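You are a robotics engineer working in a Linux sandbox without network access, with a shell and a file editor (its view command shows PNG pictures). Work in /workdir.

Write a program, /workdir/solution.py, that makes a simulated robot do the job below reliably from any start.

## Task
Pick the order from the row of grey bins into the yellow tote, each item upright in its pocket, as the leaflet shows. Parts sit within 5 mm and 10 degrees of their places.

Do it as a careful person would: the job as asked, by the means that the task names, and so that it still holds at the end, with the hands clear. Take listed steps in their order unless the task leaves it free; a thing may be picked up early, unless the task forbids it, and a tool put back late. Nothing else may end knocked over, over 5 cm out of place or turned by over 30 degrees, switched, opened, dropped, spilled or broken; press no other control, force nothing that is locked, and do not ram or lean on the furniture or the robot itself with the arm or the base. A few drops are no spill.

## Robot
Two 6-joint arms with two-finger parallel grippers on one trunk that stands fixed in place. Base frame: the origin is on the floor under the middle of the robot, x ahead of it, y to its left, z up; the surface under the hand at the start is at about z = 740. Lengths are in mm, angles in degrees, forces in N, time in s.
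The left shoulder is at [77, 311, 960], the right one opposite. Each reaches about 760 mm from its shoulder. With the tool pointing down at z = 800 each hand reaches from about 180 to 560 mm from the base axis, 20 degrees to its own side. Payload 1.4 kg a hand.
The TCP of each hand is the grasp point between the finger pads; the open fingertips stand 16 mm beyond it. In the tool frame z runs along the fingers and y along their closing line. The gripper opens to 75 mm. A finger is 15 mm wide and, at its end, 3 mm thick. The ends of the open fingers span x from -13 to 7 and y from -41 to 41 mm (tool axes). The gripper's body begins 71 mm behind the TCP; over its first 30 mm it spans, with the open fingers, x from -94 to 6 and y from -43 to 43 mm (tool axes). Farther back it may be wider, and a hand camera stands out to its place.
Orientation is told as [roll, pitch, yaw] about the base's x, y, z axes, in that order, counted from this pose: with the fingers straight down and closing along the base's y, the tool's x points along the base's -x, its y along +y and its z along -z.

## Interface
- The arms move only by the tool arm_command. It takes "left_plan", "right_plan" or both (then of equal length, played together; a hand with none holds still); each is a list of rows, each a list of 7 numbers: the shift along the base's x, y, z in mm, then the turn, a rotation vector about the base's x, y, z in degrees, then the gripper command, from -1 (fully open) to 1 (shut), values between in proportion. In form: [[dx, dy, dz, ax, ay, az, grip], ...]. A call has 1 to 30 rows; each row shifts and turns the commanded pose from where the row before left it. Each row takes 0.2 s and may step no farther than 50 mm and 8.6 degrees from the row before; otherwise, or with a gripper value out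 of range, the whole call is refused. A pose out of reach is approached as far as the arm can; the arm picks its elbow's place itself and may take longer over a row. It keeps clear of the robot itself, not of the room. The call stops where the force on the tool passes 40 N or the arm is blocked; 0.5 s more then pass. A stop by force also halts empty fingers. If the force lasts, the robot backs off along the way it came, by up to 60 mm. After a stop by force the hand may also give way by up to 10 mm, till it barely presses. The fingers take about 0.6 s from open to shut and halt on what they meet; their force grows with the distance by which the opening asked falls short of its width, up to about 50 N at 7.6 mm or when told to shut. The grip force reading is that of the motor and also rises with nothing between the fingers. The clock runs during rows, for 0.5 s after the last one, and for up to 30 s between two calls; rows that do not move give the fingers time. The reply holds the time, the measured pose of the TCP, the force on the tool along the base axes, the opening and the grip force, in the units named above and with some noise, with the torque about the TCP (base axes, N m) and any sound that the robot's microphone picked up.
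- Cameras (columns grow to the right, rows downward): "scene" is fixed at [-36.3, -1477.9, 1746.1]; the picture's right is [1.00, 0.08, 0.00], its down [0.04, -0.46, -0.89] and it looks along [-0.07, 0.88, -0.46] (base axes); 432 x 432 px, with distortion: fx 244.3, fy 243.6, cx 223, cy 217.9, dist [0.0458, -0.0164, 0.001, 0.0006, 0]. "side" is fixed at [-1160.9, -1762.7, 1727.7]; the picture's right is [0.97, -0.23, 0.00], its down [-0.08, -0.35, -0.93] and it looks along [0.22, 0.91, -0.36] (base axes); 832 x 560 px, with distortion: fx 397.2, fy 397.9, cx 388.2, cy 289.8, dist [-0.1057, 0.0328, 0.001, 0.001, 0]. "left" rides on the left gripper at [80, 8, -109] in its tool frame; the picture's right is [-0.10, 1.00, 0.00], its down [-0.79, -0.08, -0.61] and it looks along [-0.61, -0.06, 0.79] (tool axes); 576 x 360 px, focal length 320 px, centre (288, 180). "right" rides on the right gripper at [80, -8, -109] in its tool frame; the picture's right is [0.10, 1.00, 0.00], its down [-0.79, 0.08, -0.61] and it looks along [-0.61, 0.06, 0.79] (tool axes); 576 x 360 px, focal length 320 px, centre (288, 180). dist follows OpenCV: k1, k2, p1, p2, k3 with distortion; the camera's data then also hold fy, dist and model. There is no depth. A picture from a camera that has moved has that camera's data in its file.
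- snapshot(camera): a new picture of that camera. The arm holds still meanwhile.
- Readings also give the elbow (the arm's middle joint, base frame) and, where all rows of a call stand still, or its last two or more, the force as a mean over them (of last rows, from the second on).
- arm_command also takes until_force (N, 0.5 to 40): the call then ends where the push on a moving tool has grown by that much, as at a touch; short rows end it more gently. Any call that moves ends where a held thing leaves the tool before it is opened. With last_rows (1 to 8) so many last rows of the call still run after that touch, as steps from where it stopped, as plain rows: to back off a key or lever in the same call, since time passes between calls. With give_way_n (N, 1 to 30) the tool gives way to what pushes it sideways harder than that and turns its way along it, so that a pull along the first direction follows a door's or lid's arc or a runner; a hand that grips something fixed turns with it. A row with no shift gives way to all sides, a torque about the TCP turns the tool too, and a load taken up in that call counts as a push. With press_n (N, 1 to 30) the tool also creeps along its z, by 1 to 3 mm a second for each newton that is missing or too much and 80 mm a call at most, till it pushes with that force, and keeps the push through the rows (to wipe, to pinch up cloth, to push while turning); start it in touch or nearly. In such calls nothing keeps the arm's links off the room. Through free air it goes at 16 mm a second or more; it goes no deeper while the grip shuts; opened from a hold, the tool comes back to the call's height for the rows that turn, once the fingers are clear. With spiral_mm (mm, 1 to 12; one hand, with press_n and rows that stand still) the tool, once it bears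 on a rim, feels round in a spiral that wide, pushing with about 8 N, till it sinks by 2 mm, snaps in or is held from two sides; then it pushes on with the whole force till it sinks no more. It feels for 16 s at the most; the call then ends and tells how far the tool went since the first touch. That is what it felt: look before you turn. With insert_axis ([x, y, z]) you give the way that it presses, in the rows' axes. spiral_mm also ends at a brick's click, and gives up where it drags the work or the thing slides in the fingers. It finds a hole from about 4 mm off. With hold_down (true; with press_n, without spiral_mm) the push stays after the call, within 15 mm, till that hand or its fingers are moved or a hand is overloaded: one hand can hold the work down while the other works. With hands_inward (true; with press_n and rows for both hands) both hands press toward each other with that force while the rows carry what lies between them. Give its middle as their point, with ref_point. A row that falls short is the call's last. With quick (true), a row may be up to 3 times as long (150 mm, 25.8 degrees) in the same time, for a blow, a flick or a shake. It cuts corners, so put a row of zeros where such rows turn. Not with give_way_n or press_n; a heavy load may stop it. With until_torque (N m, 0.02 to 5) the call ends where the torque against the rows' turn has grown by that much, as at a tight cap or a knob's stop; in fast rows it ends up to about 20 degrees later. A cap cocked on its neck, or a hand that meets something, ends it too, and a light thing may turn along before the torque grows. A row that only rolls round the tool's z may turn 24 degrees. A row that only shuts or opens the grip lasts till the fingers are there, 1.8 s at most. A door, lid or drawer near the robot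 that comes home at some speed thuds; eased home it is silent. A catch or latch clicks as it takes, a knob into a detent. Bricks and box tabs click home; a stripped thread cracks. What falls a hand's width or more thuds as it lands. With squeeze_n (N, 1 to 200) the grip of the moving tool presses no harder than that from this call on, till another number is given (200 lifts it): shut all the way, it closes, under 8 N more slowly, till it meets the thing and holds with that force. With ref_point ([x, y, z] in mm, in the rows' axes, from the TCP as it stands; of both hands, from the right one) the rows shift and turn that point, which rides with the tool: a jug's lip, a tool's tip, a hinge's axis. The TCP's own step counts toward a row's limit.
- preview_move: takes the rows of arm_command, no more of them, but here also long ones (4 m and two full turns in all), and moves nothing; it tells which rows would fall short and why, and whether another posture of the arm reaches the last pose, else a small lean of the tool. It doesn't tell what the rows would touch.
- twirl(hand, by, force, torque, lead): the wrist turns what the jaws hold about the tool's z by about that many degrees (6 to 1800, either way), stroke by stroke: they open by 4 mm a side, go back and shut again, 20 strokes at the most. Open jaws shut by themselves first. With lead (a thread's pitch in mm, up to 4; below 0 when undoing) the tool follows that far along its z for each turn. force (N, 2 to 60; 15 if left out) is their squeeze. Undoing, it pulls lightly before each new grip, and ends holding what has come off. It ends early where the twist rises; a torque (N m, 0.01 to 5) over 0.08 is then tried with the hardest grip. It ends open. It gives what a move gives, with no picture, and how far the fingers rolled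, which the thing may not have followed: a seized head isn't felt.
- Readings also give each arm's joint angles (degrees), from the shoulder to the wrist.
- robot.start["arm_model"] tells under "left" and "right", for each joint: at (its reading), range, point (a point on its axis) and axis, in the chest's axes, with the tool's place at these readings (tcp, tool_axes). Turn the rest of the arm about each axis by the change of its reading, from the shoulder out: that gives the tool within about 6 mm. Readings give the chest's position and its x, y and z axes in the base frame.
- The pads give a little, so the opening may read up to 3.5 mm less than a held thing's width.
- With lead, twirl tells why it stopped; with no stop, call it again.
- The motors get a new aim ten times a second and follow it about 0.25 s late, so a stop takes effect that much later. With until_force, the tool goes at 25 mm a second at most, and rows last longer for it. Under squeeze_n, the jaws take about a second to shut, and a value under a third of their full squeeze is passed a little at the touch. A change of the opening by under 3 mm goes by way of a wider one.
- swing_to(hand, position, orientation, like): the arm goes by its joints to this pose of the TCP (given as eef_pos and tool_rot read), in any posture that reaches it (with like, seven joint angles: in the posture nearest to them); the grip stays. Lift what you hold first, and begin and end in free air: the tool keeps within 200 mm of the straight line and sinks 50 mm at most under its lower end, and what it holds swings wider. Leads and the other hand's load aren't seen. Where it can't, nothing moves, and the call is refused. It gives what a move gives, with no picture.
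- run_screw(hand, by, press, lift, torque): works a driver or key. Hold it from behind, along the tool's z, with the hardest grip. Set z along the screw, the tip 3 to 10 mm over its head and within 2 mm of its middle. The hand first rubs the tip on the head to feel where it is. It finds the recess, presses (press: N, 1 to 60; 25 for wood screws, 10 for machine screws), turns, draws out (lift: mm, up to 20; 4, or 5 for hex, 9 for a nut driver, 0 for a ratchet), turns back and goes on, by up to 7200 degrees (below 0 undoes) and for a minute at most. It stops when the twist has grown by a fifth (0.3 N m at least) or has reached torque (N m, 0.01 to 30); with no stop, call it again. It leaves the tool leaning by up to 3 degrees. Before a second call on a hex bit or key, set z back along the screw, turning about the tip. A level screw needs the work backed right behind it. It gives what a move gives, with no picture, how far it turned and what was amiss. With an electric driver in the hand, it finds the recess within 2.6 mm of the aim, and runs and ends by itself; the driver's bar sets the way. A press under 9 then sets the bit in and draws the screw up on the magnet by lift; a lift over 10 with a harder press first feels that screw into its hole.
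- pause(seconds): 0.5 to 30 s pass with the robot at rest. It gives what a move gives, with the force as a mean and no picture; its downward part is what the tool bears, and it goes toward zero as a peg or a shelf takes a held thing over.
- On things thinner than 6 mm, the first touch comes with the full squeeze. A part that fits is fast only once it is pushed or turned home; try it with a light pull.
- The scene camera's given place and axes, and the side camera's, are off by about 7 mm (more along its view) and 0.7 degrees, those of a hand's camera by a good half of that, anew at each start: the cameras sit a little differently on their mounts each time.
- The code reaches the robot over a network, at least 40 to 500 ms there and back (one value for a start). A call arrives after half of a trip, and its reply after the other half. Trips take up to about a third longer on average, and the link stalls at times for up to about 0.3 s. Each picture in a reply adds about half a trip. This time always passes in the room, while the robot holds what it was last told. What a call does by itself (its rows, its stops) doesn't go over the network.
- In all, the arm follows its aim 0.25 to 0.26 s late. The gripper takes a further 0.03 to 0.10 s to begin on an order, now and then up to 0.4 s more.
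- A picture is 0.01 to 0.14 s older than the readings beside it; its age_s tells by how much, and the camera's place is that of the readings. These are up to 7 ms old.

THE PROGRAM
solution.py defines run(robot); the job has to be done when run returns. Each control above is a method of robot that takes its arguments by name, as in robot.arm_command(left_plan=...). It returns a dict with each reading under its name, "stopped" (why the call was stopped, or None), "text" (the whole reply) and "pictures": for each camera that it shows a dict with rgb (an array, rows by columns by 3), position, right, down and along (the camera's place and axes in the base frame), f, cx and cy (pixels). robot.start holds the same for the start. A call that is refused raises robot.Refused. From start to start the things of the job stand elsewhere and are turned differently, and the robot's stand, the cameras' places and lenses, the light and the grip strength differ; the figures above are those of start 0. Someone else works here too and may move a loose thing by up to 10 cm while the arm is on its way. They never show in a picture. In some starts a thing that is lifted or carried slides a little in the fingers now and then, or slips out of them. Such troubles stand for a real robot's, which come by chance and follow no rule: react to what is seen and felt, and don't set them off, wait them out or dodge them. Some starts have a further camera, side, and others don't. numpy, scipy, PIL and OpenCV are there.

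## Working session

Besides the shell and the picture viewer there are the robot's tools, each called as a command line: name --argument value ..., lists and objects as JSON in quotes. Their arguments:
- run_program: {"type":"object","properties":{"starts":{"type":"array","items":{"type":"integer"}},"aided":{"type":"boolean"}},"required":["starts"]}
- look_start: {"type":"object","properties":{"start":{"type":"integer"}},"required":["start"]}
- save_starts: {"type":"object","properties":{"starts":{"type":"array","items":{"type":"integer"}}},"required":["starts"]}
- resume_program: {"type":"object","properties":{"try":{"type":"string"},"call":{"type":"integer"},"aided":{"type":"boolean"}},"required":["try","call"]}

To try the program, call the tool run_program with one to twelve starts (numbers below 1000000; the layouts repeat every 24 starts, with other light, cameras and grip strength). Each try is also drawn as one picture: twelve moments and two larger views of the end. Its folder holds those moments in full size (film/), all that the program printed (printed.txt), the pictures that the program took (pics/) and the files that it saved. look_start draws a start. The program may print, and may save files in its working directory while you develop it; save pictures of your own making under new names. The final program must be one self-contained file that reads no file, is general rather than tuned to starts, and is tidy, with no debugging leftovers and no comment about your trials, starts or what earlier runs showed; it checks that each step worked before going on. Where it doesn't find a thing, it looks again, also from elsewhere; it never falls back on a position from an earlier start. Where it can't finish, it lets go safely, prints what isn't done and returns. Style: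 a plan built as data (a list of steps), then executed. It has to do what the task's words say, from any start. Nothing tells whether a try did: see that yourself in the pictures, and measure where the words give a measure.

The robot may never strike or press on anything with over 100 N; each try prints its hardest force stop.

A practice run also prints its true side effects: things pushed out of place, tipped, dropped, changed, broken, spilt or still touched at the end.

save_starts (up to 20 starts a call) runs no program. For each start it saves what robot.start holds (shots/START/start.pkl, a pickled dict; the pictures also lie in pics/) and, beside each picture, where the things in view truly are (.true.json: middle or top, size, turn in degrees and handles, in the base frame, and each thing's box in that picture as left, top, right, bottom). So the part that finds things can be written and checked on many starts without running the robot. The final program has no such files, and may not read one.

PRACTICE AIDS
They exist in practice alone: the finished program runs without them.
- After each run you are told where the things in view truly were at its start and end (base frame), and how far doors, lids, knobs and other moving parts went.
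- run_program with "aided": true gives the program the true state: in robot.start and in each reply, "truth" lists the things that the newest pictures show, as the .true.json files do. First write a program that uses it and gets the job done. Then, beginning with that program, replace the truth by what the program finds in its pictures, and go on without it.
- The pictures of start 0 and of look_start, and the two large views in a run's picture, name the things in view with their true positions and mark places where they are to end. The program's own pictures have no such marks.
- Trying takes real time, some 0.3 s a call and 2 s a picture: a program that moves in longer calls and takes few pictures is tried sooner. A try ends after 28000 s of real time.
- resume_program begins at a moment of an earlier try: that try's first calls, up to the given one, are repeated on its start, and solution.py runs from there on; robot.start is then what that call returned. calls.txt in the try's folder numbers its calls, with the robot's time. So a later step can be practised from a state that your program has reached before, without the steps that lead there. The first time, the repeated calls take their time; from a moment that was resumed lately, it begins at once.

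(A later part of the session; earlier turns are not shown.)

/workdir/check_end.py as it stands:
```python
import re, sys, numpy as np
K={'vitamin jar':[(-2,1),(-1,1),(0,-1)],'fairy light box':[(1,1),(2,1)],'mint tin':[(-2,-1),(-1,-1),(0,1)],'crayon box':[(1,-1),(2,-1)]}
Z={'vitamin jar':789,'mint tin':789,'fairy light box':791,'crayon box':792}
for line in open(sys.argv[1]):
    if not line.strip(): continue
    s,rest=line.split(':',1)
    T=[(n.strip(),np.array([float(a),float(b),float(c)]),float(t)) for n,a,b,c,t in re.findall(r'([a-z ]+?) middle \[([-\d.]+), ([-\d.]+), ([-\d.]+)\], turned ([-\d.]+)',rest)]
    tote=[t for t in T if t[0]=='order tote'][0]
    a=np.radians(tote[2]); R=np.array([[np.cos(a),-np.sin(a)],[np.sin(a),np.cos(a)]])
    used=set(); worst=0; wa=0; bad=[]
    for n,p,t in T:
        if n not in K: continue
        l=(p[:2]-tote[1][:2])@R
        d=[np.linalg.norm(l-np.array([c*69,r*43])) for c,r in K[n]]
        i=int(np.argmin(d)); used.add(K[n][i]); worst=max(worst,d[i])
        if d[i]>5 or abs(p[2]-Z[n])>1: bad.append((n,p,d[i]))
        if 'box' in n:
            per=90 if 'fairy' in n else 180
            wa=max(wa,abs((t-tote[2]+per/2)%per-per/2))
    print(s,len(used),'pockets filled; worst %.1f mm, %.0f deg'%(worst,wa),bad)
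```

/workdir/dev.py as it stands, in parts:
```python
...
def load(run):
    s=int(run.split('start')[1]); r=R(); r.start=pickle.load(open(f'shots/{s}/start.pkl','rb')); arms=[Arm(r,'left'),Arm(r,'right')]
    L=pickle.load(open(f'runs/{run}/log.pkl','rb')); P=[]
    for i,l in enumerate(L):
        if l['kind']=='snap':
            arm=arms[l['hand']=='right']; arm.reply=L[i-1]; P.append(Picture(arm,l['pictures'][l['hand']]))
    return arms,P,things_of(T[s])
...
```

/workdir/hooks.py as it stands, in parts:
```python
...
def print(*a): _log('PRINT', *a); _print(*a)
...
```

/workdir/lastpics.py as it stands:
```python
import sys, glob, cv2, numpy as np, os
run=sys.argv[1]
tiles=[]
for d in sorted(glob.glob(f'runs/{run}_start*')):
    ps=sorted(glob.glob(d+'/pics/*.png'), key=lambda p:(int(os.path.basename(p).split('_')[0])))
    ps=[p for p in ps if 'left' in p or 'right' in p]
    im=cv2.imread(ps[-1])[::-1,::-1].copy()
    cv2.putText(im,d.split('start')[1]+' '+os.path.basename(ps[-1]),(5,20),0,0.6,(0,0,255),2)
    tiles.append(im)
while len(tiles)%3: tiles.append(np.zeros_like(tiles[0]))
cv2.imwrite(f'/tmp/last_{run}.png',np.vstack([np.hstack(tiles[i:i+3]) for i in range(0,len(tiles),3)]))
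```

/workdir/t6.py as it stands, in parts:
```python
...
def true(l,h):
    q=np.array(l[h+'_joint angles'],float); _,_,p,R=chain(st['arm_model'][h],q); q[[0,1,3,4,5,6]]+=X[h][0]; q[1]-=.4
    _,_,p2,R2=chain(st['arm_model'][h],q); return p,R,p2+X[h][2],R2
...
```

```bash
cd /workdir && sed -n 1300,1640p solution.py
```

```text
def cheapest(spots, costs):
    """The spots that cost least on either side of the robot, and their costs."""
    sides = [np.flatnonzero(np.isfinite(costs) & (spots[:, 1, 3] * side > 0)) for side in (1, -1)]
    best = np.concatenate([side[np.argsort(costs[side])[:120]] for side in sides])
    return spots[best], costs[best]


# ---------------------------------------------------------------------------------------------
# The steps
# ---------------------------------------------------------------------------------------------

# Views of the whole table: inward heading, distance from the first joint's axis, height, lean.
SURVEY_VIEWS = ((-35, 280, 1020, 6), (-15, 380, 1020, 14), (-8, 240, 1000, 0),
                (10, 380, 1020, 14), (18, 260, 1000, 0), (42, 300, 1010, 5))
# Views of the tote, to calibrate on: the fingers' opening, the distance short of its middle,
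# height, lean, inward twist.
TOTE_VIEWS = ((75, 130, 935, 12, -20), (75, 90, 905, 30, 10), (0, 130, 895, 45, -20), (0, 200, 910, 58, 0))

EASY_REACH = 6.0                # the cost of a pocket up to which tote and bins stay where they are
MOST_PULL = 44.0
HOOK_PLAY = 3.0
TRIES = 5


class Job:
    """What is known of the table, and the steps that change it."""

    def __init__(self, robot):
        self.arms = [Arm(robot, "left"), Arm(robot, "right")]
        self.tote = None
        self.homes = None
        self.surface = None
        self.world = []
        self.asides = cycle((0.0, 9.0, -8.0))

    def without(self, thing):
        return [other for other in self.world if other is not thing]

    def loose(self, kind):
        return [thing for thing in self.world if thing.kind is kind and not thing.pocket]

    def pocketed(self, kind):
        return sum(thing.kind is kind for thing in self.world if thing.pocket)

    def empty_pockets(self, kind):
        """The farthest comes first, as the hand has to reach over the nearer ones."""
        filled = {thing.pocket for thing in self.world}
        pockets = [pocket for pocket, its_kind in POCKETS.items() if its_kind is kind and pocket not in filled]
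        return sorted(pockets, key=lambda pocket: -pocket_pose(self.tote.pose, pocket)[0, 3])

    def missing(self, kind):
        return len(self.loose(kind)) < len(self.empty_pockets(kind))

    def place_tote(self, pose):
        self.tote.pose = pose
        for thing in self.world:
            if thing.pocket:
                thing.pose = pocket_pose(pose, thing.pocket)

    def park(self, arms):
        for arm in arms:
            inward, *rest = SURVEY_VIEWS[0]
            goal = arm.polar_pose(-arm.side * inward, *rest)
            if apart(arm.pose, goal) > 30:
                arm.travel(goal)

    def make_way_for(self, arm):
        self.park([other for other in self.arms if other is not arm])

    def nearer_arm(self, xy):
        return min(self.arms, key=lambda arm: arm.bearing(xy)[1])

    # ----- Looking -----

    def sweep(self):
        """Pictures of the whole table from both hands, each time from other headings."""
        pictures, aside = [], next(self.asides)
        for arm in self.arms:
            self.make_way_for(arm)
            arm.rise()
            arm.opening = 0.0
            for inward, *rest in SURVEY_VIEWS:
                arm.travel(arm.polar_pose(-arm.side * (inward + aside), *rest))
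                pictures.append(arm.look())
        return pictures

    def tote_view(self, arm, back, z, lean, twist):
        heading, distance = arm.bearing(self.tote.xy)
        poses = np.array([arm.polar_pose(heading, distance - back - more, z, lean, -arm.side * twist)
                          for more in range(0, 250, 5)])
        return poses[np.minimum(arm.joint_room(poses), 6.0).argmax()]

    def calibrate_on(self, pictures, fingers):
        """Calibrate on those of the pictures that show the tote and agree about it."""
        fits = [trace(picture, self.tote, [], ANYWHERE_NEAR, 25) for picture in pictures]
        sightings = [fit.sighting for fit in fits if fit.match > 0.75 and len(fit.sighting.points) > 60]
        while all(sum(sighting.picture.arm is arm for sighting in sightings) > len(pictures) / 10 for arm in self.arms):
            calibrate(self.arms, self.tote, sightings, fingers)
            errors = [np.median(abs(misses(sighting, inverse(sighting.picture.camera) @ self.tote.pose)))
                      for sighting in sightings]
            if max(errors) < 1.5:
                return
            del sightings[np.argmax(errors)]
        raise Failure("the views of the tote do not agree")

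    def get_bearings(self):
        """Find the tote, calibrate both arms on it, and find what else stands on the table."""
        pictures = self.sweep()
        fits = [fit for fit in map(search_tote, pictures) if fit.match > 0.88]
        fits.sort(key=lambda fit: len(fit.sighting.points))
        best = list({fit.sighting.picture.arm: fit for fit in fits}.values())
        if len(best) < 2 or abs(wrap(yaw_of(best[0].pose) - yaw_of(best[1].pose))) > 20:
            raise Failure("the tote does not show well enough")
        self.tote = Thing(TOTE, standing(*fits[-1].pose[:2, 3], TABLE, yaw_of(fits[-1].pose)))
        fingers = [sighting for arm in self.arms for sighting in sight_fingers(arm.first_picture)]
        calibrate(self.arms, self.tote, [fit.sighting for fit in best], fingers)
        self.calibrate_on(pictures, fingers)
        close_ups = []
        for arm in reversed(self.arms):
            self.make_way_for(arm)
            for opening, *view in TOTE_VIEWS:
                arm.opening = opening
                arm.travel(self.tote_view(arm, *view))
                close_ups.append(arm.look())
                fingers += sight_fingers(close_ups[-1]) if opening else []
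        self.calibrate_on(pictures + close_ups, fingers)
        self.take_stock(pictures)
        self.homes = np.array([box.xy for box in [self.tote, *self.loose(BIN)]])
        corners = [carry(thing.pose, outline(thing.kind, 20.0)[0])[:, :2] for thing in self.world]
        self.surface = np.concatenate(corners).min(0), np.concatenate(corners).max(0)

    def take_stock(self, pictures):
        """Find the bins, and all goods that are not in their pockets yet."""
        self.world = [self.tote] + [thing for thing in self.world if thing.pocket]
        self.world += find_bins(pictures, self.tote)
        wanted = {**{kind: len(self.empty_pockets(kind)) for kind in ORDERED_GOODS}, **dict.fromkeys(OTHER_GOODS, 1)}
        self.world += find_goods(wanted, pictures, self.world)
        for kind in ORDERED_GOODS:
            while self.missing(kind) and self.add_stray(find_fallen(kind, pictures, self.world)):
                pass

    def add_stray(self, thing):
        """Enter a thing that was found in some pose: in its pocket, standing or fallen."""
        if thing:
            for pocket in self.empty_pockets(thing.kind):
                pose = pocket_pose(self.tote.pose, pocket)
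                if apart(pose, thing.pose) < 10 and tilt_of(thing.pose) < 10:
                    thing.pose, thing.pocket, thing.fallen = pose, pocket, False
            self.world.append(thing)
        return thing

    def look_at_tote(self, arm):
        """Bring the tote's place up to date, as it may have been moved; gives the picture."""
        self.make_way_for(arm)
        arm.rise()
        arm.opening = 0.0
        for twist, higher in ((0.0, 0.0), (25.0, 40.0), (-25.0, 40.0)):
            arm.travel(shift(z=higher) @ arm.view_of(self.tote.pose[:3, 3] + 30 * UP, twist, 10.0))
            picture = arm.look()
            if self.find_tote(picture):
                return picture
        raise Failure("the tote does not show well enough")

    def look_again(self):
        pictures = self.sweep()
        self.look_at_tote(self.nearer_arm(self.tote.xy))
        self.take_stock(pictures)

    def count_goods(self):
        """Everything that the order needs has to be found before the hands go among the goods."""
        for looks_left in (2, 1, 0):
            missing = [kind.name for kind in ORDERED_GOODS if self.missing(kind)]
            if not missing:
                return
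            if looks_left:
                self.look_again()
        raise Failure("not found: " + ", ".join(missing))

    def in_the_way(self, picture):
        """What may hide something in a picture: the things on the table, and the load."""
        load = picture.arm.load
        return self.world + ([Thing(load.thing.kind, picture.tool @ inverse(load.hold))] if load else [])

    def find_tote(self, picture):
        """Fit the tote to a picture; tells whether it shows well enough for that."""
        known = standing(*self.tote.xy, TABLE, self.tote.yaw)
        self.place_tote(known)
        fit = trace(picture, self.tote, self.in_the_way(picture), ON_THE_TABLE, 10)
        if fit.match < 0.7:
            _, pose = spot_tote(picture, around=self.tote.xy)
            if pose is not None:
                self.place_tote(pose @ turn(2, 180.0 * (abs(wrap(yaw_of(pose) - self.tote.yaw)) > 90)))
                fit = best_of([fit, trace(picture, self.tote, self.in_the_way(picture), ON_THE_TABLE, 15)])
        self.place_tote(fit.pose if fit.match > 0.6 else known)
        return fit.match > 0.6

    def refresh(self, pictures, around):
        """Bring the loose goods around a place up to date; gives those that were seen."""
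        near = [thing for kind in ORDERED_GOODS for thing in self.loose(kind)
                if np.linalg.norm(thing.xy - around) < 150 and not thing.fallen]
        wanted = {kind: sum(thing.kind is kind for thing in near) for kind in ORDERED_GOODS if self.empty_pockets(kind)}
        known = [thing for thing in self.world if thing not in near]
        found = find_goods(wanted, pictures, known, around, 185.0)
        found = [other for other in found if any(apart(thing.pose, other.pose) < 15 for thing in near)
                 or confirm(other, pictures, known + found) > 0.45]     # the leaflet has the goods' colours too
        ways = np.array([[min(apart(thing.pose, other.pose), 125.0) if thing.kind is other.kind else 125.0
                          for other in found] for thing in near]).reshape(len(near), len(found))
        seen = []
        for row, column in zip(*linear_sum_assignment(np.sqrt(ways))):
            if ways[row, column] < 125:
                near[row].pose = found[column].pose
                seen.append(near[row])
        self.world += [other for other in found if not any(other.pose is thing.pose for thing in seen)]
        return seen

    def find_again(self, thing):
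        """Look at a thing and its neighbours, as they may have been moved."""
        place = carry(thing.pose, (thing.kind.height / 2 if thing.fallen else 70) * UP)[0]
        arm, pictures = self.nearer_arm(place[:2]), []
        self.make_way_for(arm)
        arm.rise()
        arm.opening = 0.0 if thing.fallen else FULL_OPENING
        for twist, higher in ((0.0, 0.0), (25.0, 40.0), (-25.0, 40.0)):
            arm.travel(shift(z=higher) @ arm.view_of(place - (0.0, 4 * twist, 0.0), twist, higher / 4))
            pictures.append(arm.look())
            if thing in self.refresh(pictures, place[:2]):
                return
        self.world.remove(thing)
        match, found = fit_fallen(thing.kind, thing.pose, pictures, self.world) if thing.fallen else (0.0, None)
        if match < LEAST_FALLEN_MATCH:
            raise Failure(f"the {thing.kind.name} is no longer where it was")
        thing.pose = found.pose
        self.world.append(thing)

    def has_slid(self, arm, picture):
        """Bring the hold up to date; tells whether the load has slid in the fingers."""
        load, tool = arm.load, picture.tool
        known = tool @ inverse(load.hold)
        fit = trace_held(picture, Thing(load.thing.kind, known), self.world)
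        change = six_of(inverse(known) @ fit.pose)
        slid = np.linalg.norm(change[:3]) > 7 or np.linalg.norm(change[3:]) > 6
        if fit.match < 0.5:
            return False
        load.hold = inverse(known @ nudge(change if slid else change / 3)) @ tool
        return slid

    def sits_right(self, thing, picture):
        fit = trace(picture, thing, self.world, IN_A_POCKET, 10)
        return fit.match > 0.55 and apart(middle_of(Thing(thing.kind, fit.pose)), middle_of(thing)) < 10

    # ----- Deciding -----

    def insert_costs(self, kind, pocket, obstacles, fallen=False):
        pose = pocket_pose(self.tote.pose, pocket)
        return grip_costs(self.arms, kind, grips_for(kind, fallen), pose[None], obstacles, INSERT)[0]

    def hardest_pocket(self, obstacles):
        """The cost of the hardest pocket, as they are filled in their turn."""
        costs = []
        for kind in ORDERED_GOODS:
            obstacles = [thing for thing in obstacles if thing.kind is not kind]
            for pocket in self.empty_pockets(kind):
                costs.append(self.insert_costs(kind, pocket, obstacles).min())
                obstacles.append(Thing(kind, pocket_pose(self.tote.pose, pocket)))
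        return max(costs)

    def standing_spots(self, kind, pocket, obstacles):
        """Free spots to change the grip at, and the cost of going on from each to the pocket."""
        insert, spots = self.insert_costs(kind, pocket, obstacles), free_spots(kind, self.surface, obstacles)
        easiest = np.isfinite(insert) & (insert <= np.sort(insert)[:, 7:8])
        onward = grip_costs(self.arms, kind, grips_for(kind), spots, obstacles, TAKE, easiest) + insert
        return cheapest(spots, onward.min((1, 2)))

    def lying_spots(self, kind, obstacles):
        """Free spots to lay a thing at, and the cost of going on by standing it up."""
        spots = free_spots(kind, self.surface, obstacles, lying=True)
        grips = [grip for grip in grips_for(kind, fallen=True) if 30 < grip.lean < 80 and grip.depth == 15]
        steep = np.array([grip.lean > 60 for grip in grips])
        onward = grip_costs(self.arms, kind, grips, spots, obstacles, TAKE) + (3 + steep) * REGRIP_COST
        return cheapest(spots, onward.min((1, 2)))

    def routes(self, thing, pocket):
        """For each arm and grip, the cost of bringing a thing into a pocket: at once, and in stages."""
        kind, others, grips = thing.kind, self.without(thing), grips_for(thing.kind, thing.fallen)
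        take = grip_costs(self.arms, kind, grips, thing.pose[None], others, TAKE_OR_PRISE)[0]
        direct, staged = take + self.insert_costs(kind, pocket, others, thing.fallen), take + np.inf
        if direct.min() > take.min() + self.insert_costs(kind, pocket, others).min() + REGRIP_COST:
            usual = [thing.fallen or (grip.lean % 10 == 0 and grip.depth == 25) for grip in grips]
            wanted = np.isfinite(take) & (usual | (take == take.min(1, keepdims=True)))
            stages = [self.standing_spots(kind, pocket, others)]
            if thing.fallen:
                stages.append(self.lying_spots(kind, others))
            for spots, onward in stages:
                rest = grip_costs(self.arms, kind, grips, spots, others, SET_DOWN, wanted) + onward[:, None, None]
                staged = np.minimum(staged, take + rest.min(0, initial=np.inf) + REGRIP_COST / 2)
        return np.array([direct, staged])

    def choose_thing(self, kind):
        """The thing for the next pocket, such that the rest of its kind have good ways too."""
        things = self.loose(kind)
        pockets = self.empty_pockets(kind)[:len(things)]
        if len(things) == 1:
            return things[0], pockets[0]
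        costs = np.array([[min(self.routes(thing, pocket).min(), 1e3) for thing in things] for pocket in pockets])
        costs[0] *= 1.5
        return things[linear_sum_assignment(costs)[1][0]], pockets[0]

    def choose_grip(self, thing, pocket):
        """The arm and the grip to take a thing with, and whether they bring it into the pocket."""
        costs = self.routes(thing, pocket)
        if not np.isfinite(costs.min()):
            raise Failure(f"there is no way to bring the {thing.kind.name} into its pocket")
        staged, arm, grip = np.unravel_index(costs.argmin(), costs.shape)
        return self.arms[arm], grips_for(thing.kind, thing.fallen)[grip], not staged

    # ----- Bringing the pockets within reach -----

    def outside(self, box):
        return [thing for thing in self.world if not stands_in(thing, box)]

    def room_to_pull(self, box):
        """How much farther the tote or a bin may come toward the robot."""
        ways = np.arange(0.0, MOST_PULL, 1.0)
        rims = carry(shift(-ways) @ box.pose, outline(box.kind, 5.0)[0] + 30 * UP)
        gaps = np.min([solid_distance(thing, rims).min(1) for thing in self.outside(box)], 0)
        home = self.homes[np.linalg.norm(self.homes - box.xy, axis=1).argmin()]
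        allowed = np.linalg.norm(box.xy - np.outer(ways, (1, 0)) - home, axis=1) < MOST_PULL
        return ways[np.append(allowed & ((gaps > 4) | (gaps > gaps[0])), False)[1:].argmin()]

    def hook_for(self, arm, box, way, places, depth):
        """A stance with the shut fingers just inside the near wall, at one of these places along it."""
        frame = standing(*box.xy, TABLE + box.kind.height - depth, wrap(box.yaw + 90, 180))
        along, twist, lean = np.reshape(np.meshgrid(places, np.arange(-30, 46, 15), np.arange(0, 46, 2)), (3, -1))
        inside = HOOK_PLAY + depth * np.tan(np.radians(lean)) + BIN_WALL - box.kind.half[1]
        tools = (frame @ tool_pose(inside, along * arm.side, 0.0, -twist * arm.side, lean)
                 @ shift(-FINGER_FRONT, 0.0, -FINGER_Z[0]))
        costs = [pose_costs(arm, shift(-part) @ tools, 0.0, self.outside(box) if part else self.without(box))
                 for part in np.linspace(0, way, 4)]
        costs = np.max(costs, 0) + lean / 15 + abs(along - np.mean(places)) / 30
        return Stance(costs.min(), tools[costs.argmin()], 0.0, 0.0)
```

```bash
cd /workdir && sed -n 1640,1914p solution.py
```

```text
    def pull(self, box):
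        """Pull the tote with both hands, or a bin with one; tells whether there was a way to."""
        way = self.room_to_pull(box)
        if box is self.tote:
            arms, places, depth = self.arms, np.arange(100, 161, 10), TOTE.height - FOAM_TOP
        else:
            arms, places, depth = [self.nearer_arm(box.xy)], np.arange(-40, 41, 5), 18.0
        hooks = [self.hook_for(arm, box, way, places, depth) for arm in arms]
        if way < 5 or any(np.isinf(hook.cost) for hook in hooks):
            return False
        self.park(self.arms)
        for arm, hook in zip(arms, hooks):
            arm.opening = hook.opening
            arm.travel(shift(z=HOVER + depth) @ hook.tool)
            arm.settle(shift(z=depth + 6) @ hook.tool)
            if arm.feel_to(shift(z=-2.0) @ hook.tool) > 10:
                raise Failure(f"the fingers did not get into the {box.kind.name}")
        goals = [shift(-way - HOOK_PLAY) @ arm.pose for arm in arms]
        for _ in range(2):
            play(arms, [arm.line(goal) for arm, goal in zip(arms, goals)], until_force=TOUCHES[-1])
        for offset in (shift(6.0, 0.0, 3.0), shift(z=HOVER)):
            play(arms, [arm.line(offset @ arm.pose) for arm in arms])
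        if box is self.tote:
            self.place_tote(shift(-0.7 * way) @ box.pose)
            self.look_at_tote(self.nearer_arm(box.xy))
        else:
            self.look_again()
        return True

    def ease_reach(self):
        """While some pocket is hard to get at, draw a bin that is in the way, or the tote, nearer."""
        for _ in range(5):
            hardest = self.hardest_pocket(self.world)
            if hardest < EASY_REACH:
                return
            in_the_way = [box for box in self.loose(BIN) if self.hardest_pocket(self.outside(box)) < hardest - 2]
            if not any(self.pull(box) for box in [*in_the_way, self.tote]):
                return

    # ----- Handling the goods -----

    def aim_at(self, arm, thing, tool):
        """Hover over a stance at a thing until the pictures agree; gives the thing's pose as seen."""
        def fit_near(pose):
            return trace(arm.look(), Thing(thing.kind, pose), self.without(thing), AS_AIMED, 20)

        seen, relative = thing.pose, inverse(thing.pose) @ tool
        height = max(tool[2, 3] + HOVER, middle_of(thing)[2, 3] + thing.kind.height / 2 + 24)
        arm.travel(at_height(tool, height))
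        for _ in range(3):
            fit = fit_near(seen)
            if fit.match < 0.35:                # a neighbour hides less of it from more steeply
                arm.go(arm.line(arm.pose @ turn(1, 15.0)))
                fit = fit_near(seen)
            if fit.match < 0.35 or np.linalg.norm(fit.pose[:2, 3] - thing.xy) > 14:
                break
            before, seen = seen, fit.pose if thing.fallen else standing(*fit.pose[:3, 3], yaw_of(fit.pose))
            arm.settle(at_height(seen @ relative, height), 1.5)
            if np.linalg.norm(seen[:2, 3] - before[:2, 3]) < 4:
                return seen
        raise Failure(f"the {thing.kind.name} is not where it was seen")

    def take(self, arm, thing, grip):
        kind, others = thing.kind, self.without(thing)
        hold, width = hold_of(kind, grip), width_in(kind, grip)
        plan = stance(arm, kind, thing.pose, hold, width, others, TAKE_OR_PRISE)
        self.make_way_for(arm)
        arm.rise()
        arm.opening = plan.opening
        arm.misgivings.append(plan.tool)
        goal = self.aim_at(arm, thing, plan.tool) @ inverse(thing.pose) @ plan.tool
        if arm.feel_to(goal) > (7.0 if arm.reply["stopped"] else 11.0):
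            raise Failure(f"the hand met something on its way to the {kind.name}")
        arm.settle(goal, 1.2)
        arm.set_fingers(0.0)
        if not -4.0 < arm.reading("width") - width < 0.5:
            arm.set_fingers(plan.opening)
            raise Failure(f"the fingers did not close on the {kind.name}")
        arm.misgivings.pop()
        thing.pose = goal @ inverse(hold)
        hold = hold @ inverse(nudge(six_of(inverse(arm.pose) @ goal) * (1, 0, 1, 0, 1, 0)))
        arm.load = Load(thing, hold, width)
        self.world.remove(thing)
        arm.rise()

    def bring_over(self, arm, manners, poses, costs=0.0):
        """Hold the load above the best of these poses, planning anew if it slides.

        Gives the stance and a picture from there, or None if this hold doesn't allow any.
        """
        load = arm.load
        for _ in range(4 if len(poses) else 0):
            plans = stances(arm, load.thing.kind, poses, load.hold[None], load.width, self.world, manners)
            totals = plans.cost[:, 0] + costs
            if not np.isfinite(totals.min()):
                break
            plan = Stance(*(part[totals.argmin(), 0] for part in plans))
            target = plan.tool @ inverse(load.hold)
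            arm.travel(at_height(plan.tool, CARRY_HEIGHT))
            if self.has_slid(arm, arm.look()):
                continue
            left = arm.feel_to(shift(z=HOVER + 4 - plan.rise) @ target @ load.hold)
            picture = arm.look()
            if self.has_slid(arm, picture):
                continue
            if left > 10:
                raise Failure(f"the {load.thing.kind.name} met something on its way down")
            return plan._replace(tool=target @ load.hold), picture
        return None

    def let_go(self, arm, opening):
        """Open the fingers and draw back a little; gives the thing, where it was left."""
        load, arm.load = arm.load, None
        thing = load.thing
        thing.pose = arm.pose @ inverse(load.hold)
        thing.fallen = tilt_of(thing.pose) > 25
        if not thing.fallen:
            thing.pose = grounded(thing, self.world)
        self.world.append(thing)
        arm.set_fingers(opening)
        return thing

    def stand_aside(self, arm, pocket):
        """Put the load on a free spot, from which it can go on to the pocket if possible.

        What the hold doesn't allow to stand up is laid so that another grip does.
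        """
        kind = arm.load.thing.kind
        arrival = (self.bring_over(arm, SET_DOWN, *self.standing_spots(kind, pocket, self.world))
                   or self.bring_over(arm, SET_DOWN, free_spots(kind, self.surface, self.world))
                   or self.bring_over(arm, SET_DOWN, *self.lying_spots(kind, self.world)))
        if not arrival:
            raise Failure(f"there is no free spot for the {kind.name}")
        plan, _ = arrival
        arm.settle(shift(z=14.0) @ plan.tool, 1.5)
        if arm.feel_to(shift(z=-4.0) @ plan.tool) > 14.0:
            arm.misgivings.append(plan.tool)
            raise Failure(f"the {kind.name} met something as it was put down")
        self.let_go(arm, plan.opening)
        arm.rise()

    def lower_into(self, arm, plan, picture, short):
        """Lower the load from above a pocket; tells whether it went in.

        A leaning hand gives way outward where the load meets the rim, so it stays a little short.
        """
        inward = plan.tool[:3, 2] * (-1, -1, 0)
        seat, tote = inverse(self.tote.pose) @ shift(*(short * inward)) @ plan.tool, self.tote
        for looks_left in (1, 0):
            fit = trace(picture, tote, self.in_the_way(picture), CLOSE_BY, 8)
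            if fit.match < 0.4 and len(visible_edges(picture, tote, self.in_the_way(picture))[0]) > 50:
                return False
            before, tote = tote, Thing(TOTE, fit.pose if fit.match > 0.7 else tote.pose)
            goal = tote.pose @ seat
            arm.settle(shift(z=HOVER - 4 - plan.rise) @ goal)
            if apart(before.pose @ seat, goal) < 4 or not looks_left:
                break
            picture = arm.look()
        depth = FOAM_TOP - POCKET_FLOOR - plan.rise
        arm.feel_to(shift(z=depth - 9.0) @ goal)
        for back in (2.0, 0.0, 0.0):
            arm.feel_to(shift(*(back * inward)) @ at_height(arm.pose, max(arm.pose[2, 3] - 12.0, goal[2, 3] - 1.5)))
            miss = (arm.pose - goal)[:3, 3]
            if np.hypot(*miss[:2]) > 6.5 or np.linalg.norm(six_of(inverse(goal) @ arm.pose)[3:]) > 2.2:
                return False
            if miss[2] < 4.0:
                break
        return miss[2] < 0.25 * depth + 2.0

    def insert(self, arm, pocket):
        """Put the load into the pocket; gives the thing, or None if this grip doesn't do."""
        for attempt, short in enumerate((1.3, 3.5, 0.0)):
            if attempt:
                self.look_at_tote(arm)
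            arrival = self.bring_over(arm, INSERT, pocket_pose(self.tote.pose, pocket)[None])
            if not arrival:
                break
            if self.lower_into(arm, *arrival, short):
                thing = self.let_go(arm, arrival[0].opening)
                thing.pose, thing.pocket = pocket_pose(self.tote.pose, pocket), pocket
                return thing
            arm.misgivings.append(arrival[0].tool)
        return None

    def check_pocket(self, arm, thing):
        """See from above that a thing stands in its pocket."""
        if self.sits_right(thing, self.look_at_tote(arm)):
            return
        for twist in (25.0, -25.0):
            arm.travel(arm.view_of(thing.pose[:3, 3] + 70 * UP, twist, 10.0))
            if self.sits_right(thing, arm.look()):
                return
        self.world.remove(thing)
        raise Failure(f"the {thing.kind.name} does not stand in its pocket")

    def fill(self, kind, count):
        """Bring goods of a kind into their pockets till so many are there; the grip may change on the way."""
        for _ in range(5):
            if not self.loose(kind) and self.pocketed(kind) < count:
                self.look_again()
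            if self.pocketed(kind) >= count:
                return
            if not self.loose(kind):
                raise Failure(f"no {kind.name} is to be seen")
            thing, pocket = self.choose_thing(kind)
            self.find_again(thing)
            arm, grip, direct = self.choose_grip(thing, pocket)
            self.take(arm, thing, grip)
            if direct and self.insert(arm, pocket):
                return self.check_pocket(arm, thing)
            self.stand_aside(arm, pocket)
        raise Failure(f"the {kind.name} does not get into its pocket")

    def free_hands(self):
        """Put down whatever is held: on a free spot, or failing that where it was taken."""
        for arm in self.arms:
            try:
                if arm.load:
                    self.stand_aside(arm, self.empty_pockets(arm.load.thing.kind)[0])
            except Failure as trouble:
                print(trouble)
            if arm.load:
                tool = arm.load.thing.pose @ arm.load.hold
                arm.travel(at_height(tool, CARRY_HEIGHT))
                arm.feel_to(shift(z=-4.0) @ tool)
                self.let_go(arm, min(arm.load.width + SET_DOWN[0].play, FULL_OPENING))
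            arm.rise()

    def recover(self):
        """After some trouble, free the hands and see how things stand now."""
        self.free_hands()
        if self.world:
            self.look_again()

    def clear_hands(self):
        self.free_hands()
        self.park(self.arms)


Step = namedtuple("Step", "text action arguments")
LAST_STEP = Step("take the hands clear", Job.clear_hands, ())


def build_plan():
    plan = [Step("find the tote and the goods", Job.get_bearings, ()),
            Step("count the goods", Job.count_goods, ()),
            Step("have the pockets within reach", Job.ease_reach, ())]
    for kind, pockets in LEAFLET:
        plan += [Step(f"put {kind.name} {count} into its pocket", Job.fill, (kind, count))
                 for count in range(1, len(pockets) + 1)]
    return plan


def carry_out(job, step):
    """Try a step a few times; tells whether it worked."""
    for attempt in range(TRIES):
        try:
            if attempt:
                job.recover()
            step.action(job, *step.arguments)
            return True
        except Exception as trouble:            # whatever it was, the hands still have to come free
            print(f"{step.text}: {trouble}")
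    return False


def run(robot):
    job, plan = Job(robot), build_plan()
    while plan and carry_out(job, plan[0]):
        plan.pop(0)
    if not carry_out(job, LAST_STEP):
        plan.append(LAST_STEP)
    for step in plan:
        print(f"Not done: {step.text}")
```

```bash
cd /workdir && cat > /tmp/end033.txt <<'EOF'
112: order tote middle [586.0, 65.0, 762.0], turned -95.0 degrees; mint tin middle [550.0, 136.0, 789.0], turned 64.0 degrees; mint tin middle [557.0, 207.0, 789.0], turned 31.0 degrees; vitamin jar middle [641.0, 199.0, 789.0], turned 12.0 degrees; crayon box middle [537.0, -1.0, 792.0], turned -96.0 degrees; crayon box middle [531.0, -70.0, 792.0], turned 85.0 degrees; vitamin jar middle [634.0, 130.0, 789.0], turned -165.0 degrees; vitamin jar middle [542.0, 70.0, 789.0], turned 39.0 degrees; mint tin middle [628.0, 62.0, 789.0], turned -166.0 degrees; fairy light box middle [621.0, -7.0, 791.0], turned 84.0 degrees; fairy light box middle [615.0, -76.0, 791.0], turned -95.0 degrees
113: order tote middle [675.0, -29.0, 762.0], turned -91.0 degrees; mint tin middle [717.0, -30.0, 789.0], turned 167.0 degrees; mint tin middle [633.0, 41.0, 789.0], turned -166.0 degrees; vitamin jar middle [721.0, 110.0, 789.0], turned 90.0 degrees; crayon box middle [629.0, -98.0, 792.0], turned -91.0 degrees; crayon box middle [628.0, -165.0, 792.0], turned -91.0 degrees; vitamin jar middle [631.0, -27.0, 789.0], turned -68.0 degrees; vitamin jar middle [719.0, 40.0, 789.0], turned 82.0 degrees; mint tin middle [635.0, 112.0, 789.0], turned -137.0 degrees; fairy light box middle [715.0, -99.0, 791.0], turned -1.0 degrees; fairy light box middle [714.0, -166.0, 791.0], turned -91.0 degrees
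114: order tote middle [503.0, -90.0, 762.0], turned -93.0 degrees; mint tin middle [463.0, -19.0, 789.0], turned -32.0 degrees; mint tin middle [544.0, -92.0, 789.0], turned -56.0 degrees; vitamin jar middle [548.0, -25.0, 789.0], turned 1.0 degrees; crayon box middle [455.0, -156.0, 792.0], turned -93.0 degrees; crayon box middle [452.0, -226.0, 792.0], turned 87.0 degrees; vitamin jar middle [551.0, 46.0, 789.0], turned -80.0 degrees; vitamin jar middle [459.0, -89.0, 789.0], turned -12.0 degrees; mint tin middle [466.0, 49.0, 789.0], turned -157.0 degrees; fairy light box middle [541.0, -161.0, 791.0], turned 87.0 degrees; fairy light box middle [537.0, -229.0, 791.0], turned -3.0 degrees
115: order tote middle [593.0, 104.0, 762.0], turned 98.0 degrees; mint tin middle [549.0, 100.0, 789.0], turned 148.0 degrees; mint tin middle [644.0, 42.0, 789.0], turned -123.0 degrees; vitamin jar middle [634.0, 110.0, 789.0], turned -165.0 degrees; crayon box middle [616.0, 245.0, 792.0], turned 98.0 degrees; crayon box middle [624.0, 179.0, 792.0], turned 98.0 degrees; vitamin jar middle [558.0, 31.0, 789.0], turned -136.0 degrees; vitamin jar middle [569.0, -36.0, 789.0], turned -80.0 degrees; mint tin middle [653.0, -28.0, 789.0], turned -19.0 degrees; fairy light box middle [531.0, 236.0, 791.0], turned 8.0 degrees; fairy light box middle [540.0, 166.0, 791.0], turned 98.0 degrees
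116: order tote middle [588.0, 45.0, 762.0], turned -89.0 degrees; mint tin middle [630.0, 47.0, 789.0], turned 106.0 degrees; mint tin middle [544.0, 112.0, 789.0], turned 8.0 degrees; vitamin jar middle [628.0, 184.0, 789.0], turned -175.0 degrees; crayon box middle [546.0, -95.0, 792.0], turned -89.0 degrees; crayon box middle [545.0, -23.0, 792.0], turned -89.0 degrees; vitamin jar middle [543.0, 44.0, 789.0], turned -145.0 degrees; vitamin jar middle [631.0, 114.0, 789.0], turned -64.0 degrees; mint tin middle [542.0, 181.0, 789.0], turned -22.0 degrees; fairy light box middle [630.0, -22.0, 791.0], turned 1.0 degrees; fairy light box middle [632.0, -93.0, 791.0], turned 1.0 degrees
117: order tote middle [641.0, 74.0, 762.0], turned 81.0 degrees; mint tin middle [660.0, -71.0, 789.0], turned -141.0 degrees; mint tin middle [671.0, -2.0, 789.0], turned -128.0 degrees; vitamin jar middle [586.0, 14.0, 789.0], turned -70.0 degrees; crayon box middle [693.0, 134.0, 792.0], turned -99.0 degrees; crayon box middle [705.0, 204.0, 792.0], turned 81.0 degrees; vitamin jar middle [577.0, -56.0, 789.0], turned 81.0 degrees; vitamin jar middle [682.0, 67.0, 789.0], turned -63.0 degrees; mint tin middle [598.0, 82.0, 789.0], turned -36.0 degrees; fairy light box middle [608.0, 148.0, 791.0], turned -100.0 degrees; fairy light box middle [619.0, 216.0, 791.0], turned -99.0 degrees
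118: order tote middle [608.0, 91.0, 762.0], turned -82.0 degrees; mint tin middle [555.0, 155.0, 789.0], turned -37.0 degrees; mint tin middle [650.0, 97.0, 789.0], turned -127.0 degrees; vitamin jar middle [632.0, 232.0, 789.0], turned 150.0 degrees; crayon box middle [573.0, 18.0, 792.0], turned -82.0 degrees; crayon box middle [583.0, -52.0, 792.0], turned -83.0 degrees; vitamin jar middle [640.0, 165.0, 789.0], turned 17.0 degrees; vitamin jar middle [565.0, 87.0, 789.0], turned 69.0 degrees; mint tin middle [546.0, 222.0, 789.0], turned 81.0 degrees; fairy light box middle [667.0, -40.0, 791.0], turned -173.0 degrees; fairy light box middle [658.0, 28.0, 791.0], turned 8.0 degrees
119: order tote middle [604.0, 21.0, 762.0], turned -99.0 degrees; mint tin middle [645.0, 15.0, 789.0], turned 165.0 degrees; mint tin middle [572.0, 97.0, 789.0], turned -132.0 degrees; vitamin jar middle [666.0, 150.0, 789.0], turned 43.0 degrees; crayon box middle [549.0, -42.0, 792.0], turned -99.0 degrees; crayon box middle [541.0, -111.0, 792.0], turned -99.0 degrees; vitamin jar middle [560.0, 28.0, 789.0], turned -20.0 degrees; vitamin jar middle [655.0, 82.0, 789.0], turned -137.0 degrees; mint tin middle [582.0, 164.0, 789.0], turned -18.0 degrees; fairy light box middle [634.0, -52.0, 791.0], turned -9.0 degrees; fairy light box middle [624.0, -121.0, 791.0], turned -99.0 degrees
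120: order tote middle [610.0, 66.0, 762.0], turned -83.0 degrees; mint tin middle [559.0, 131.0, 789.0], turned -144.0 degrees; mint tin middle [549.0, 197.0, 789.0], turned -116.0 degrees; vitamin jar middle [635.0, 208.0, 789.0], turned 169.0 degrees; crayon box middle [575.0, -6.0, 792.0], turned 97.0 degrees; crayon box middle [583.0, -77.0, 792.0], turned -83.0 degrees; vitamin jar middle [566.0, 61.0, 789.0], turned -47.0 degrees; vitamin jar middle [643.0, 140.0, 789.0], turned -168.0 degrees; mint tin middle [651.0, 72.0, 789.0], turned -24.0 degrees; fairy light box middle [668.0, -66.0, 791.0], turned 97.0 degrees; fairy light box middle [659.0, 4.0, 791.0], turned -83.0 degrees
121: order tote middle [627.0, 145.0, 762.0], turned -88.0 degrees; mint tin middle [580.0, 212.0, 789.0], turned -85.0 degrees; mint tin middle [669.0, 147.0, 789.0], turned -18.0 degrees; vitamin jar middle [584.0, 141.0, 789.0], turned -150.0 degrees; crayon box middle [586.0, 75.0, 792.0], turned 92.0 degrees; crayon box middle [589.0, 4.0, 792.0], turned 92.0 degrees; vitamin jar middle [665.0, 284.0, 789.0], turned -60.0 degrees; vitamin jar middle [666.0, 216.0, 789.0], turned 99.0 degrees; mint tin middle [578.0, 279.0, 789.0], turned -48.0 degrees; fairy light box middle [673.0, 79.0, 791.0], turned -88.0 degrees; fairy light box middle [674.0, 9.0, 791.0], turned 93.0 degrees
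122: order tote middle [626.0, -44.0, 762.0], turned -90.0 degrees; mint tin middle [584.0, 95.0, 789.0], turned -121.0 degrees; mint tin middle [668.0, -43.0, 789.0], turned 24.0 degrees; vitamin jar middle [582.0, -45.0, 789.0], turned -19.0 degrees; crayon box middle [584.0, -182.0, 792.0], turned 90.0 degrees; crayon box middle [582.0, -112.0, 792.0], turned -90.0 degrees; vitamin jar middle [669.0, 93.0, 789.0], turned 29.0 degrees; vitamin jar middle [668.0, 25.0, 789.0], turned -146.0 degrees; mint tin middle [583.0, 24.0, 789.0], turned -148.0 degrees; fairy light box middle [670.0, -182.0, 791.0], turned 90.0 degrees; fairy light box middle [668.0, -113.0, 791.0], turned -180.0 degrees
123: order tote middle [576.0, 164.0, 762.0], turned -92.0 degrees; mint tin middle [535.0, 233.0, 789.0], turned -154.0 degrees; mint tin middle [617.0, 163.0, 789.0], turned 104.0 degrees; vitamin jar middle [622.0, 300.0, 789.0], turned -40.0 degrees; crayon box middle [530.0, 97.0, 792.0], turned 88.0 degrees; vitamin jar middle [532.0, 165.0, 789.0], turned -133.0 degrees; vitamin jar middle [620.0, 231.0, 789.0], turned 25.0 degrees; mint tin middle [536.0, 302.0, 789.0], turned 63.0 degrees; fairy light box middle [614.0, 26.0, 791.0], turned 178.0 degrees; fairy light box middle [616.0, 95.0, 791.0], turned -92.0 degrees
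EOF
python3 check_end.py /tmp/end033.txt; python3 lastpics.py 033; cmp solution.py runs/033_start123/solution.py && cmp solution.py runs/032_start100/solution.py && echo same
```

```text
112 10 pockets filled; worst 2.0 mm, 1 deg []
113 10 pockets filled; worst 2.3 mm, 0 deg []
114 10 pockets filled; worst 2.3 mm, 0 deg []
115 10 pockets filled; worst 2.7 mm, 0 deg []
116 10 pockets filled; worst 2.5 mm, 0 deg []
117 10 pockets filled; worst 2.7 mm, 1 deg []
118 10 pockets filled; worst 2.8 mm, 1 deg []
119 10 pockets filled; worst 2.6 mm, 0 deg []
120 10 pockets filled; worst 2.4 mm, 0 deg []
121 10 pockets filled; worst 2.7 mm, 1 deg []
122 10 pockets filled; worst 1.4 mm, 0 deg []
123 9 pockets filled; worst 2.3 mm, 0 deg []
same
```

View /tmp/last_033.png

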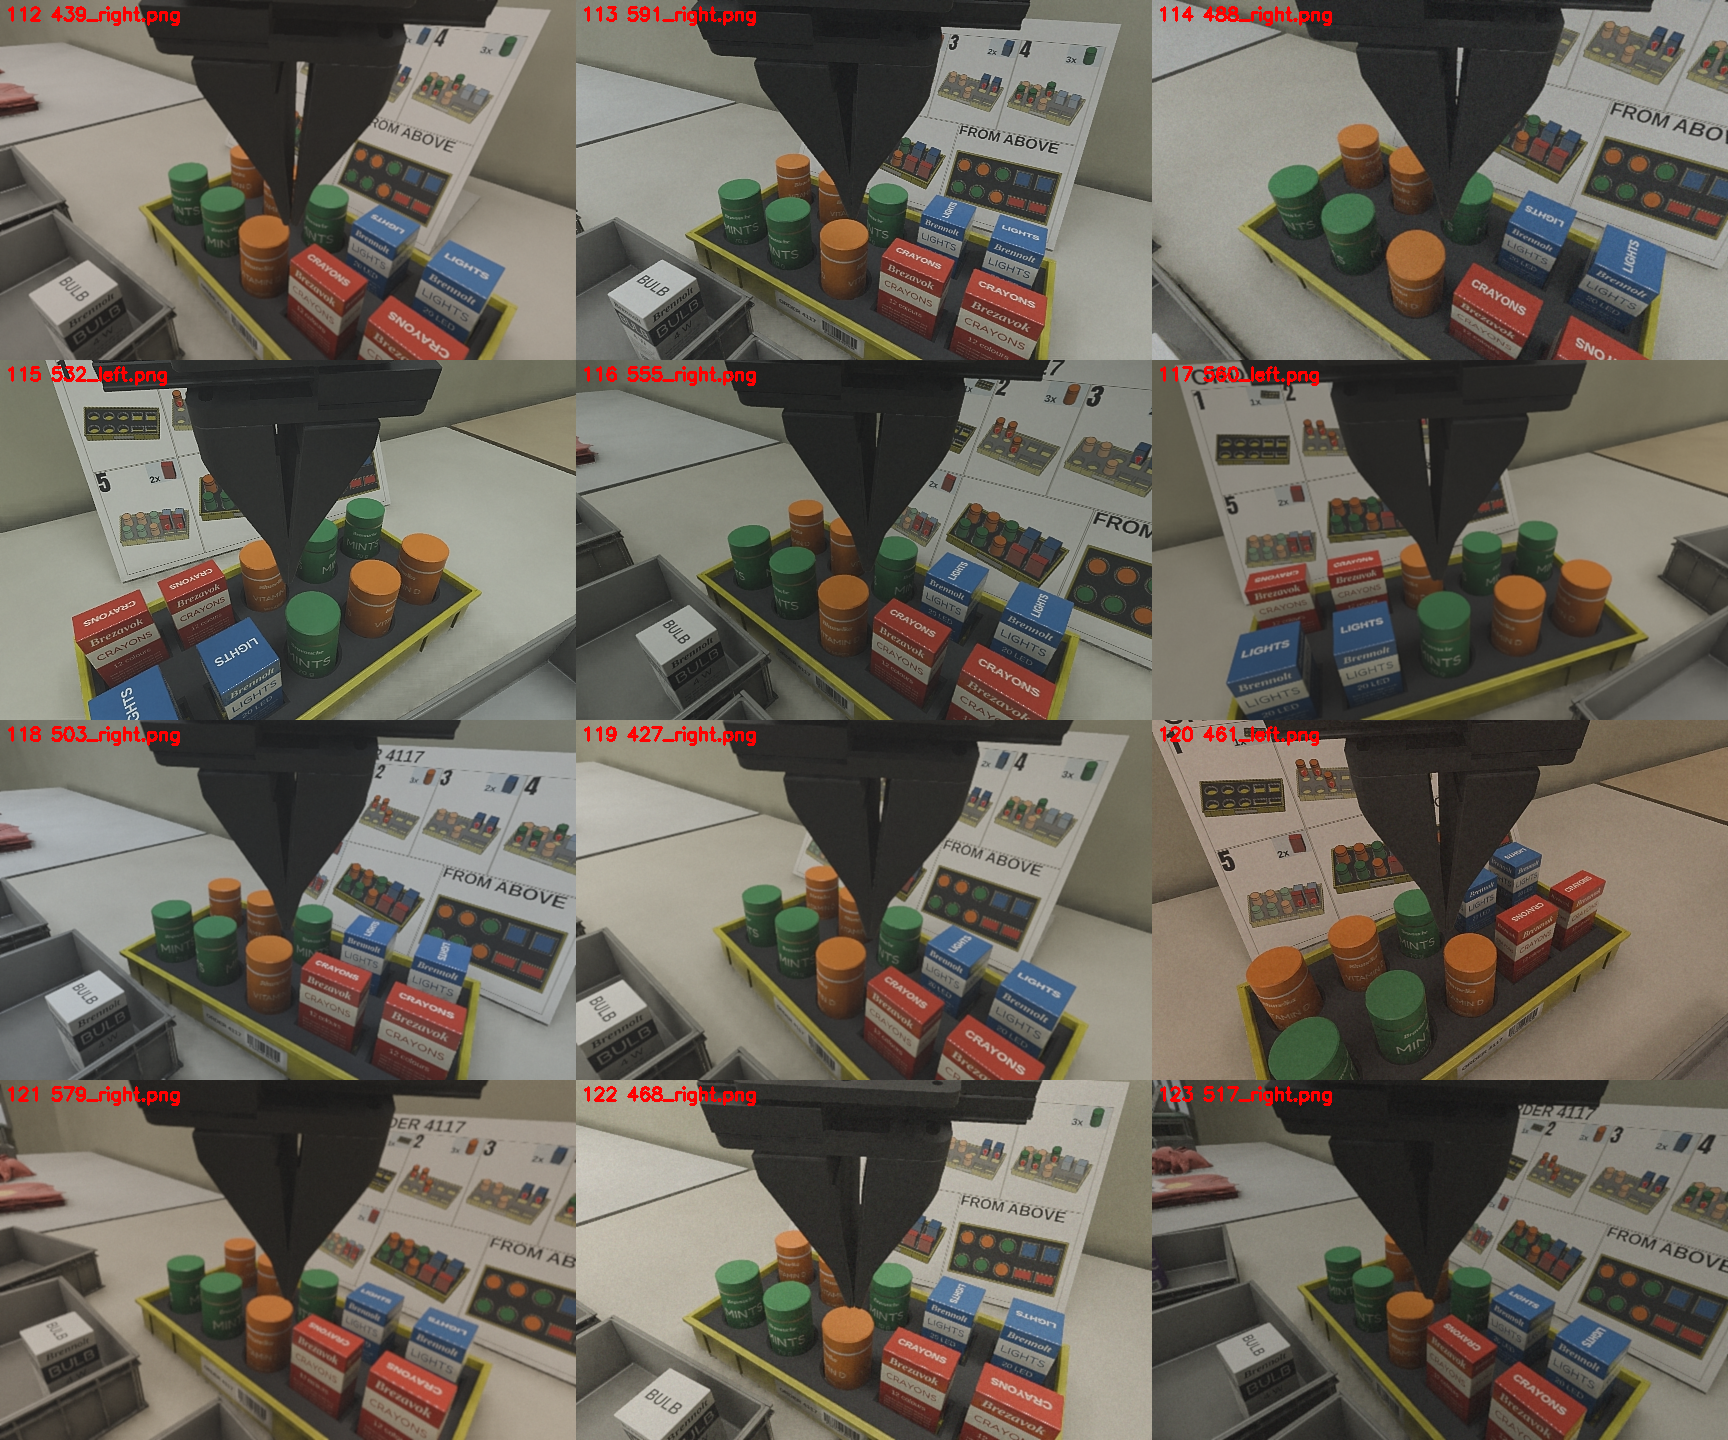

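```bash
cd /workdir && for s in 114 123; do echo == $s; grep -n -i -E "left the|leaves|thud|slip|sound|fell|dropped" runs/033_start$s/calls.txt | cut -c1-260 | head; done; head -3 runs/033_start123/calls.txt | cut -c1-300; ls shots | tr '\n' ' '; python3 - <<'EOF'
import json,glob
for s in (3,27,51,75):
    seen={}
    for f in glob.glob(f'shots/{s}/**/*.true.json',recursive=True):
        d=json.load(open(f))
        for t in (d if isinstance(d,list) else d.get('things',d)):
            if isinstance(t,dict) and ('chalk' in t.get('name','') or 'fourth' in t.get('name','')):
                seen[t['name']]={k:v for k,v in t.items() if k in('middle','turn','turned','turn_deg')}
    print(s,seen)
EOF
```

```text
== 114
== 123
1 3.0 s arm_command
2 5.2 s arm_command
3 5.3 s snapshot
0 1 10 11 12 13 14 15 16 17 18 19 2 20 21 22 23 3 4 5 6 7 8 9 3 {'fourth pick bin': {}, 'chalk box': {}}
27 {}
51 {}
75 {}
```

save_starts --starts '[123]'

```text
shots/123: start.pkl, pics/000_scene.true.json, pics/000_right.true.json, pics/000_left.true.json, pics/000_side.true.json
```

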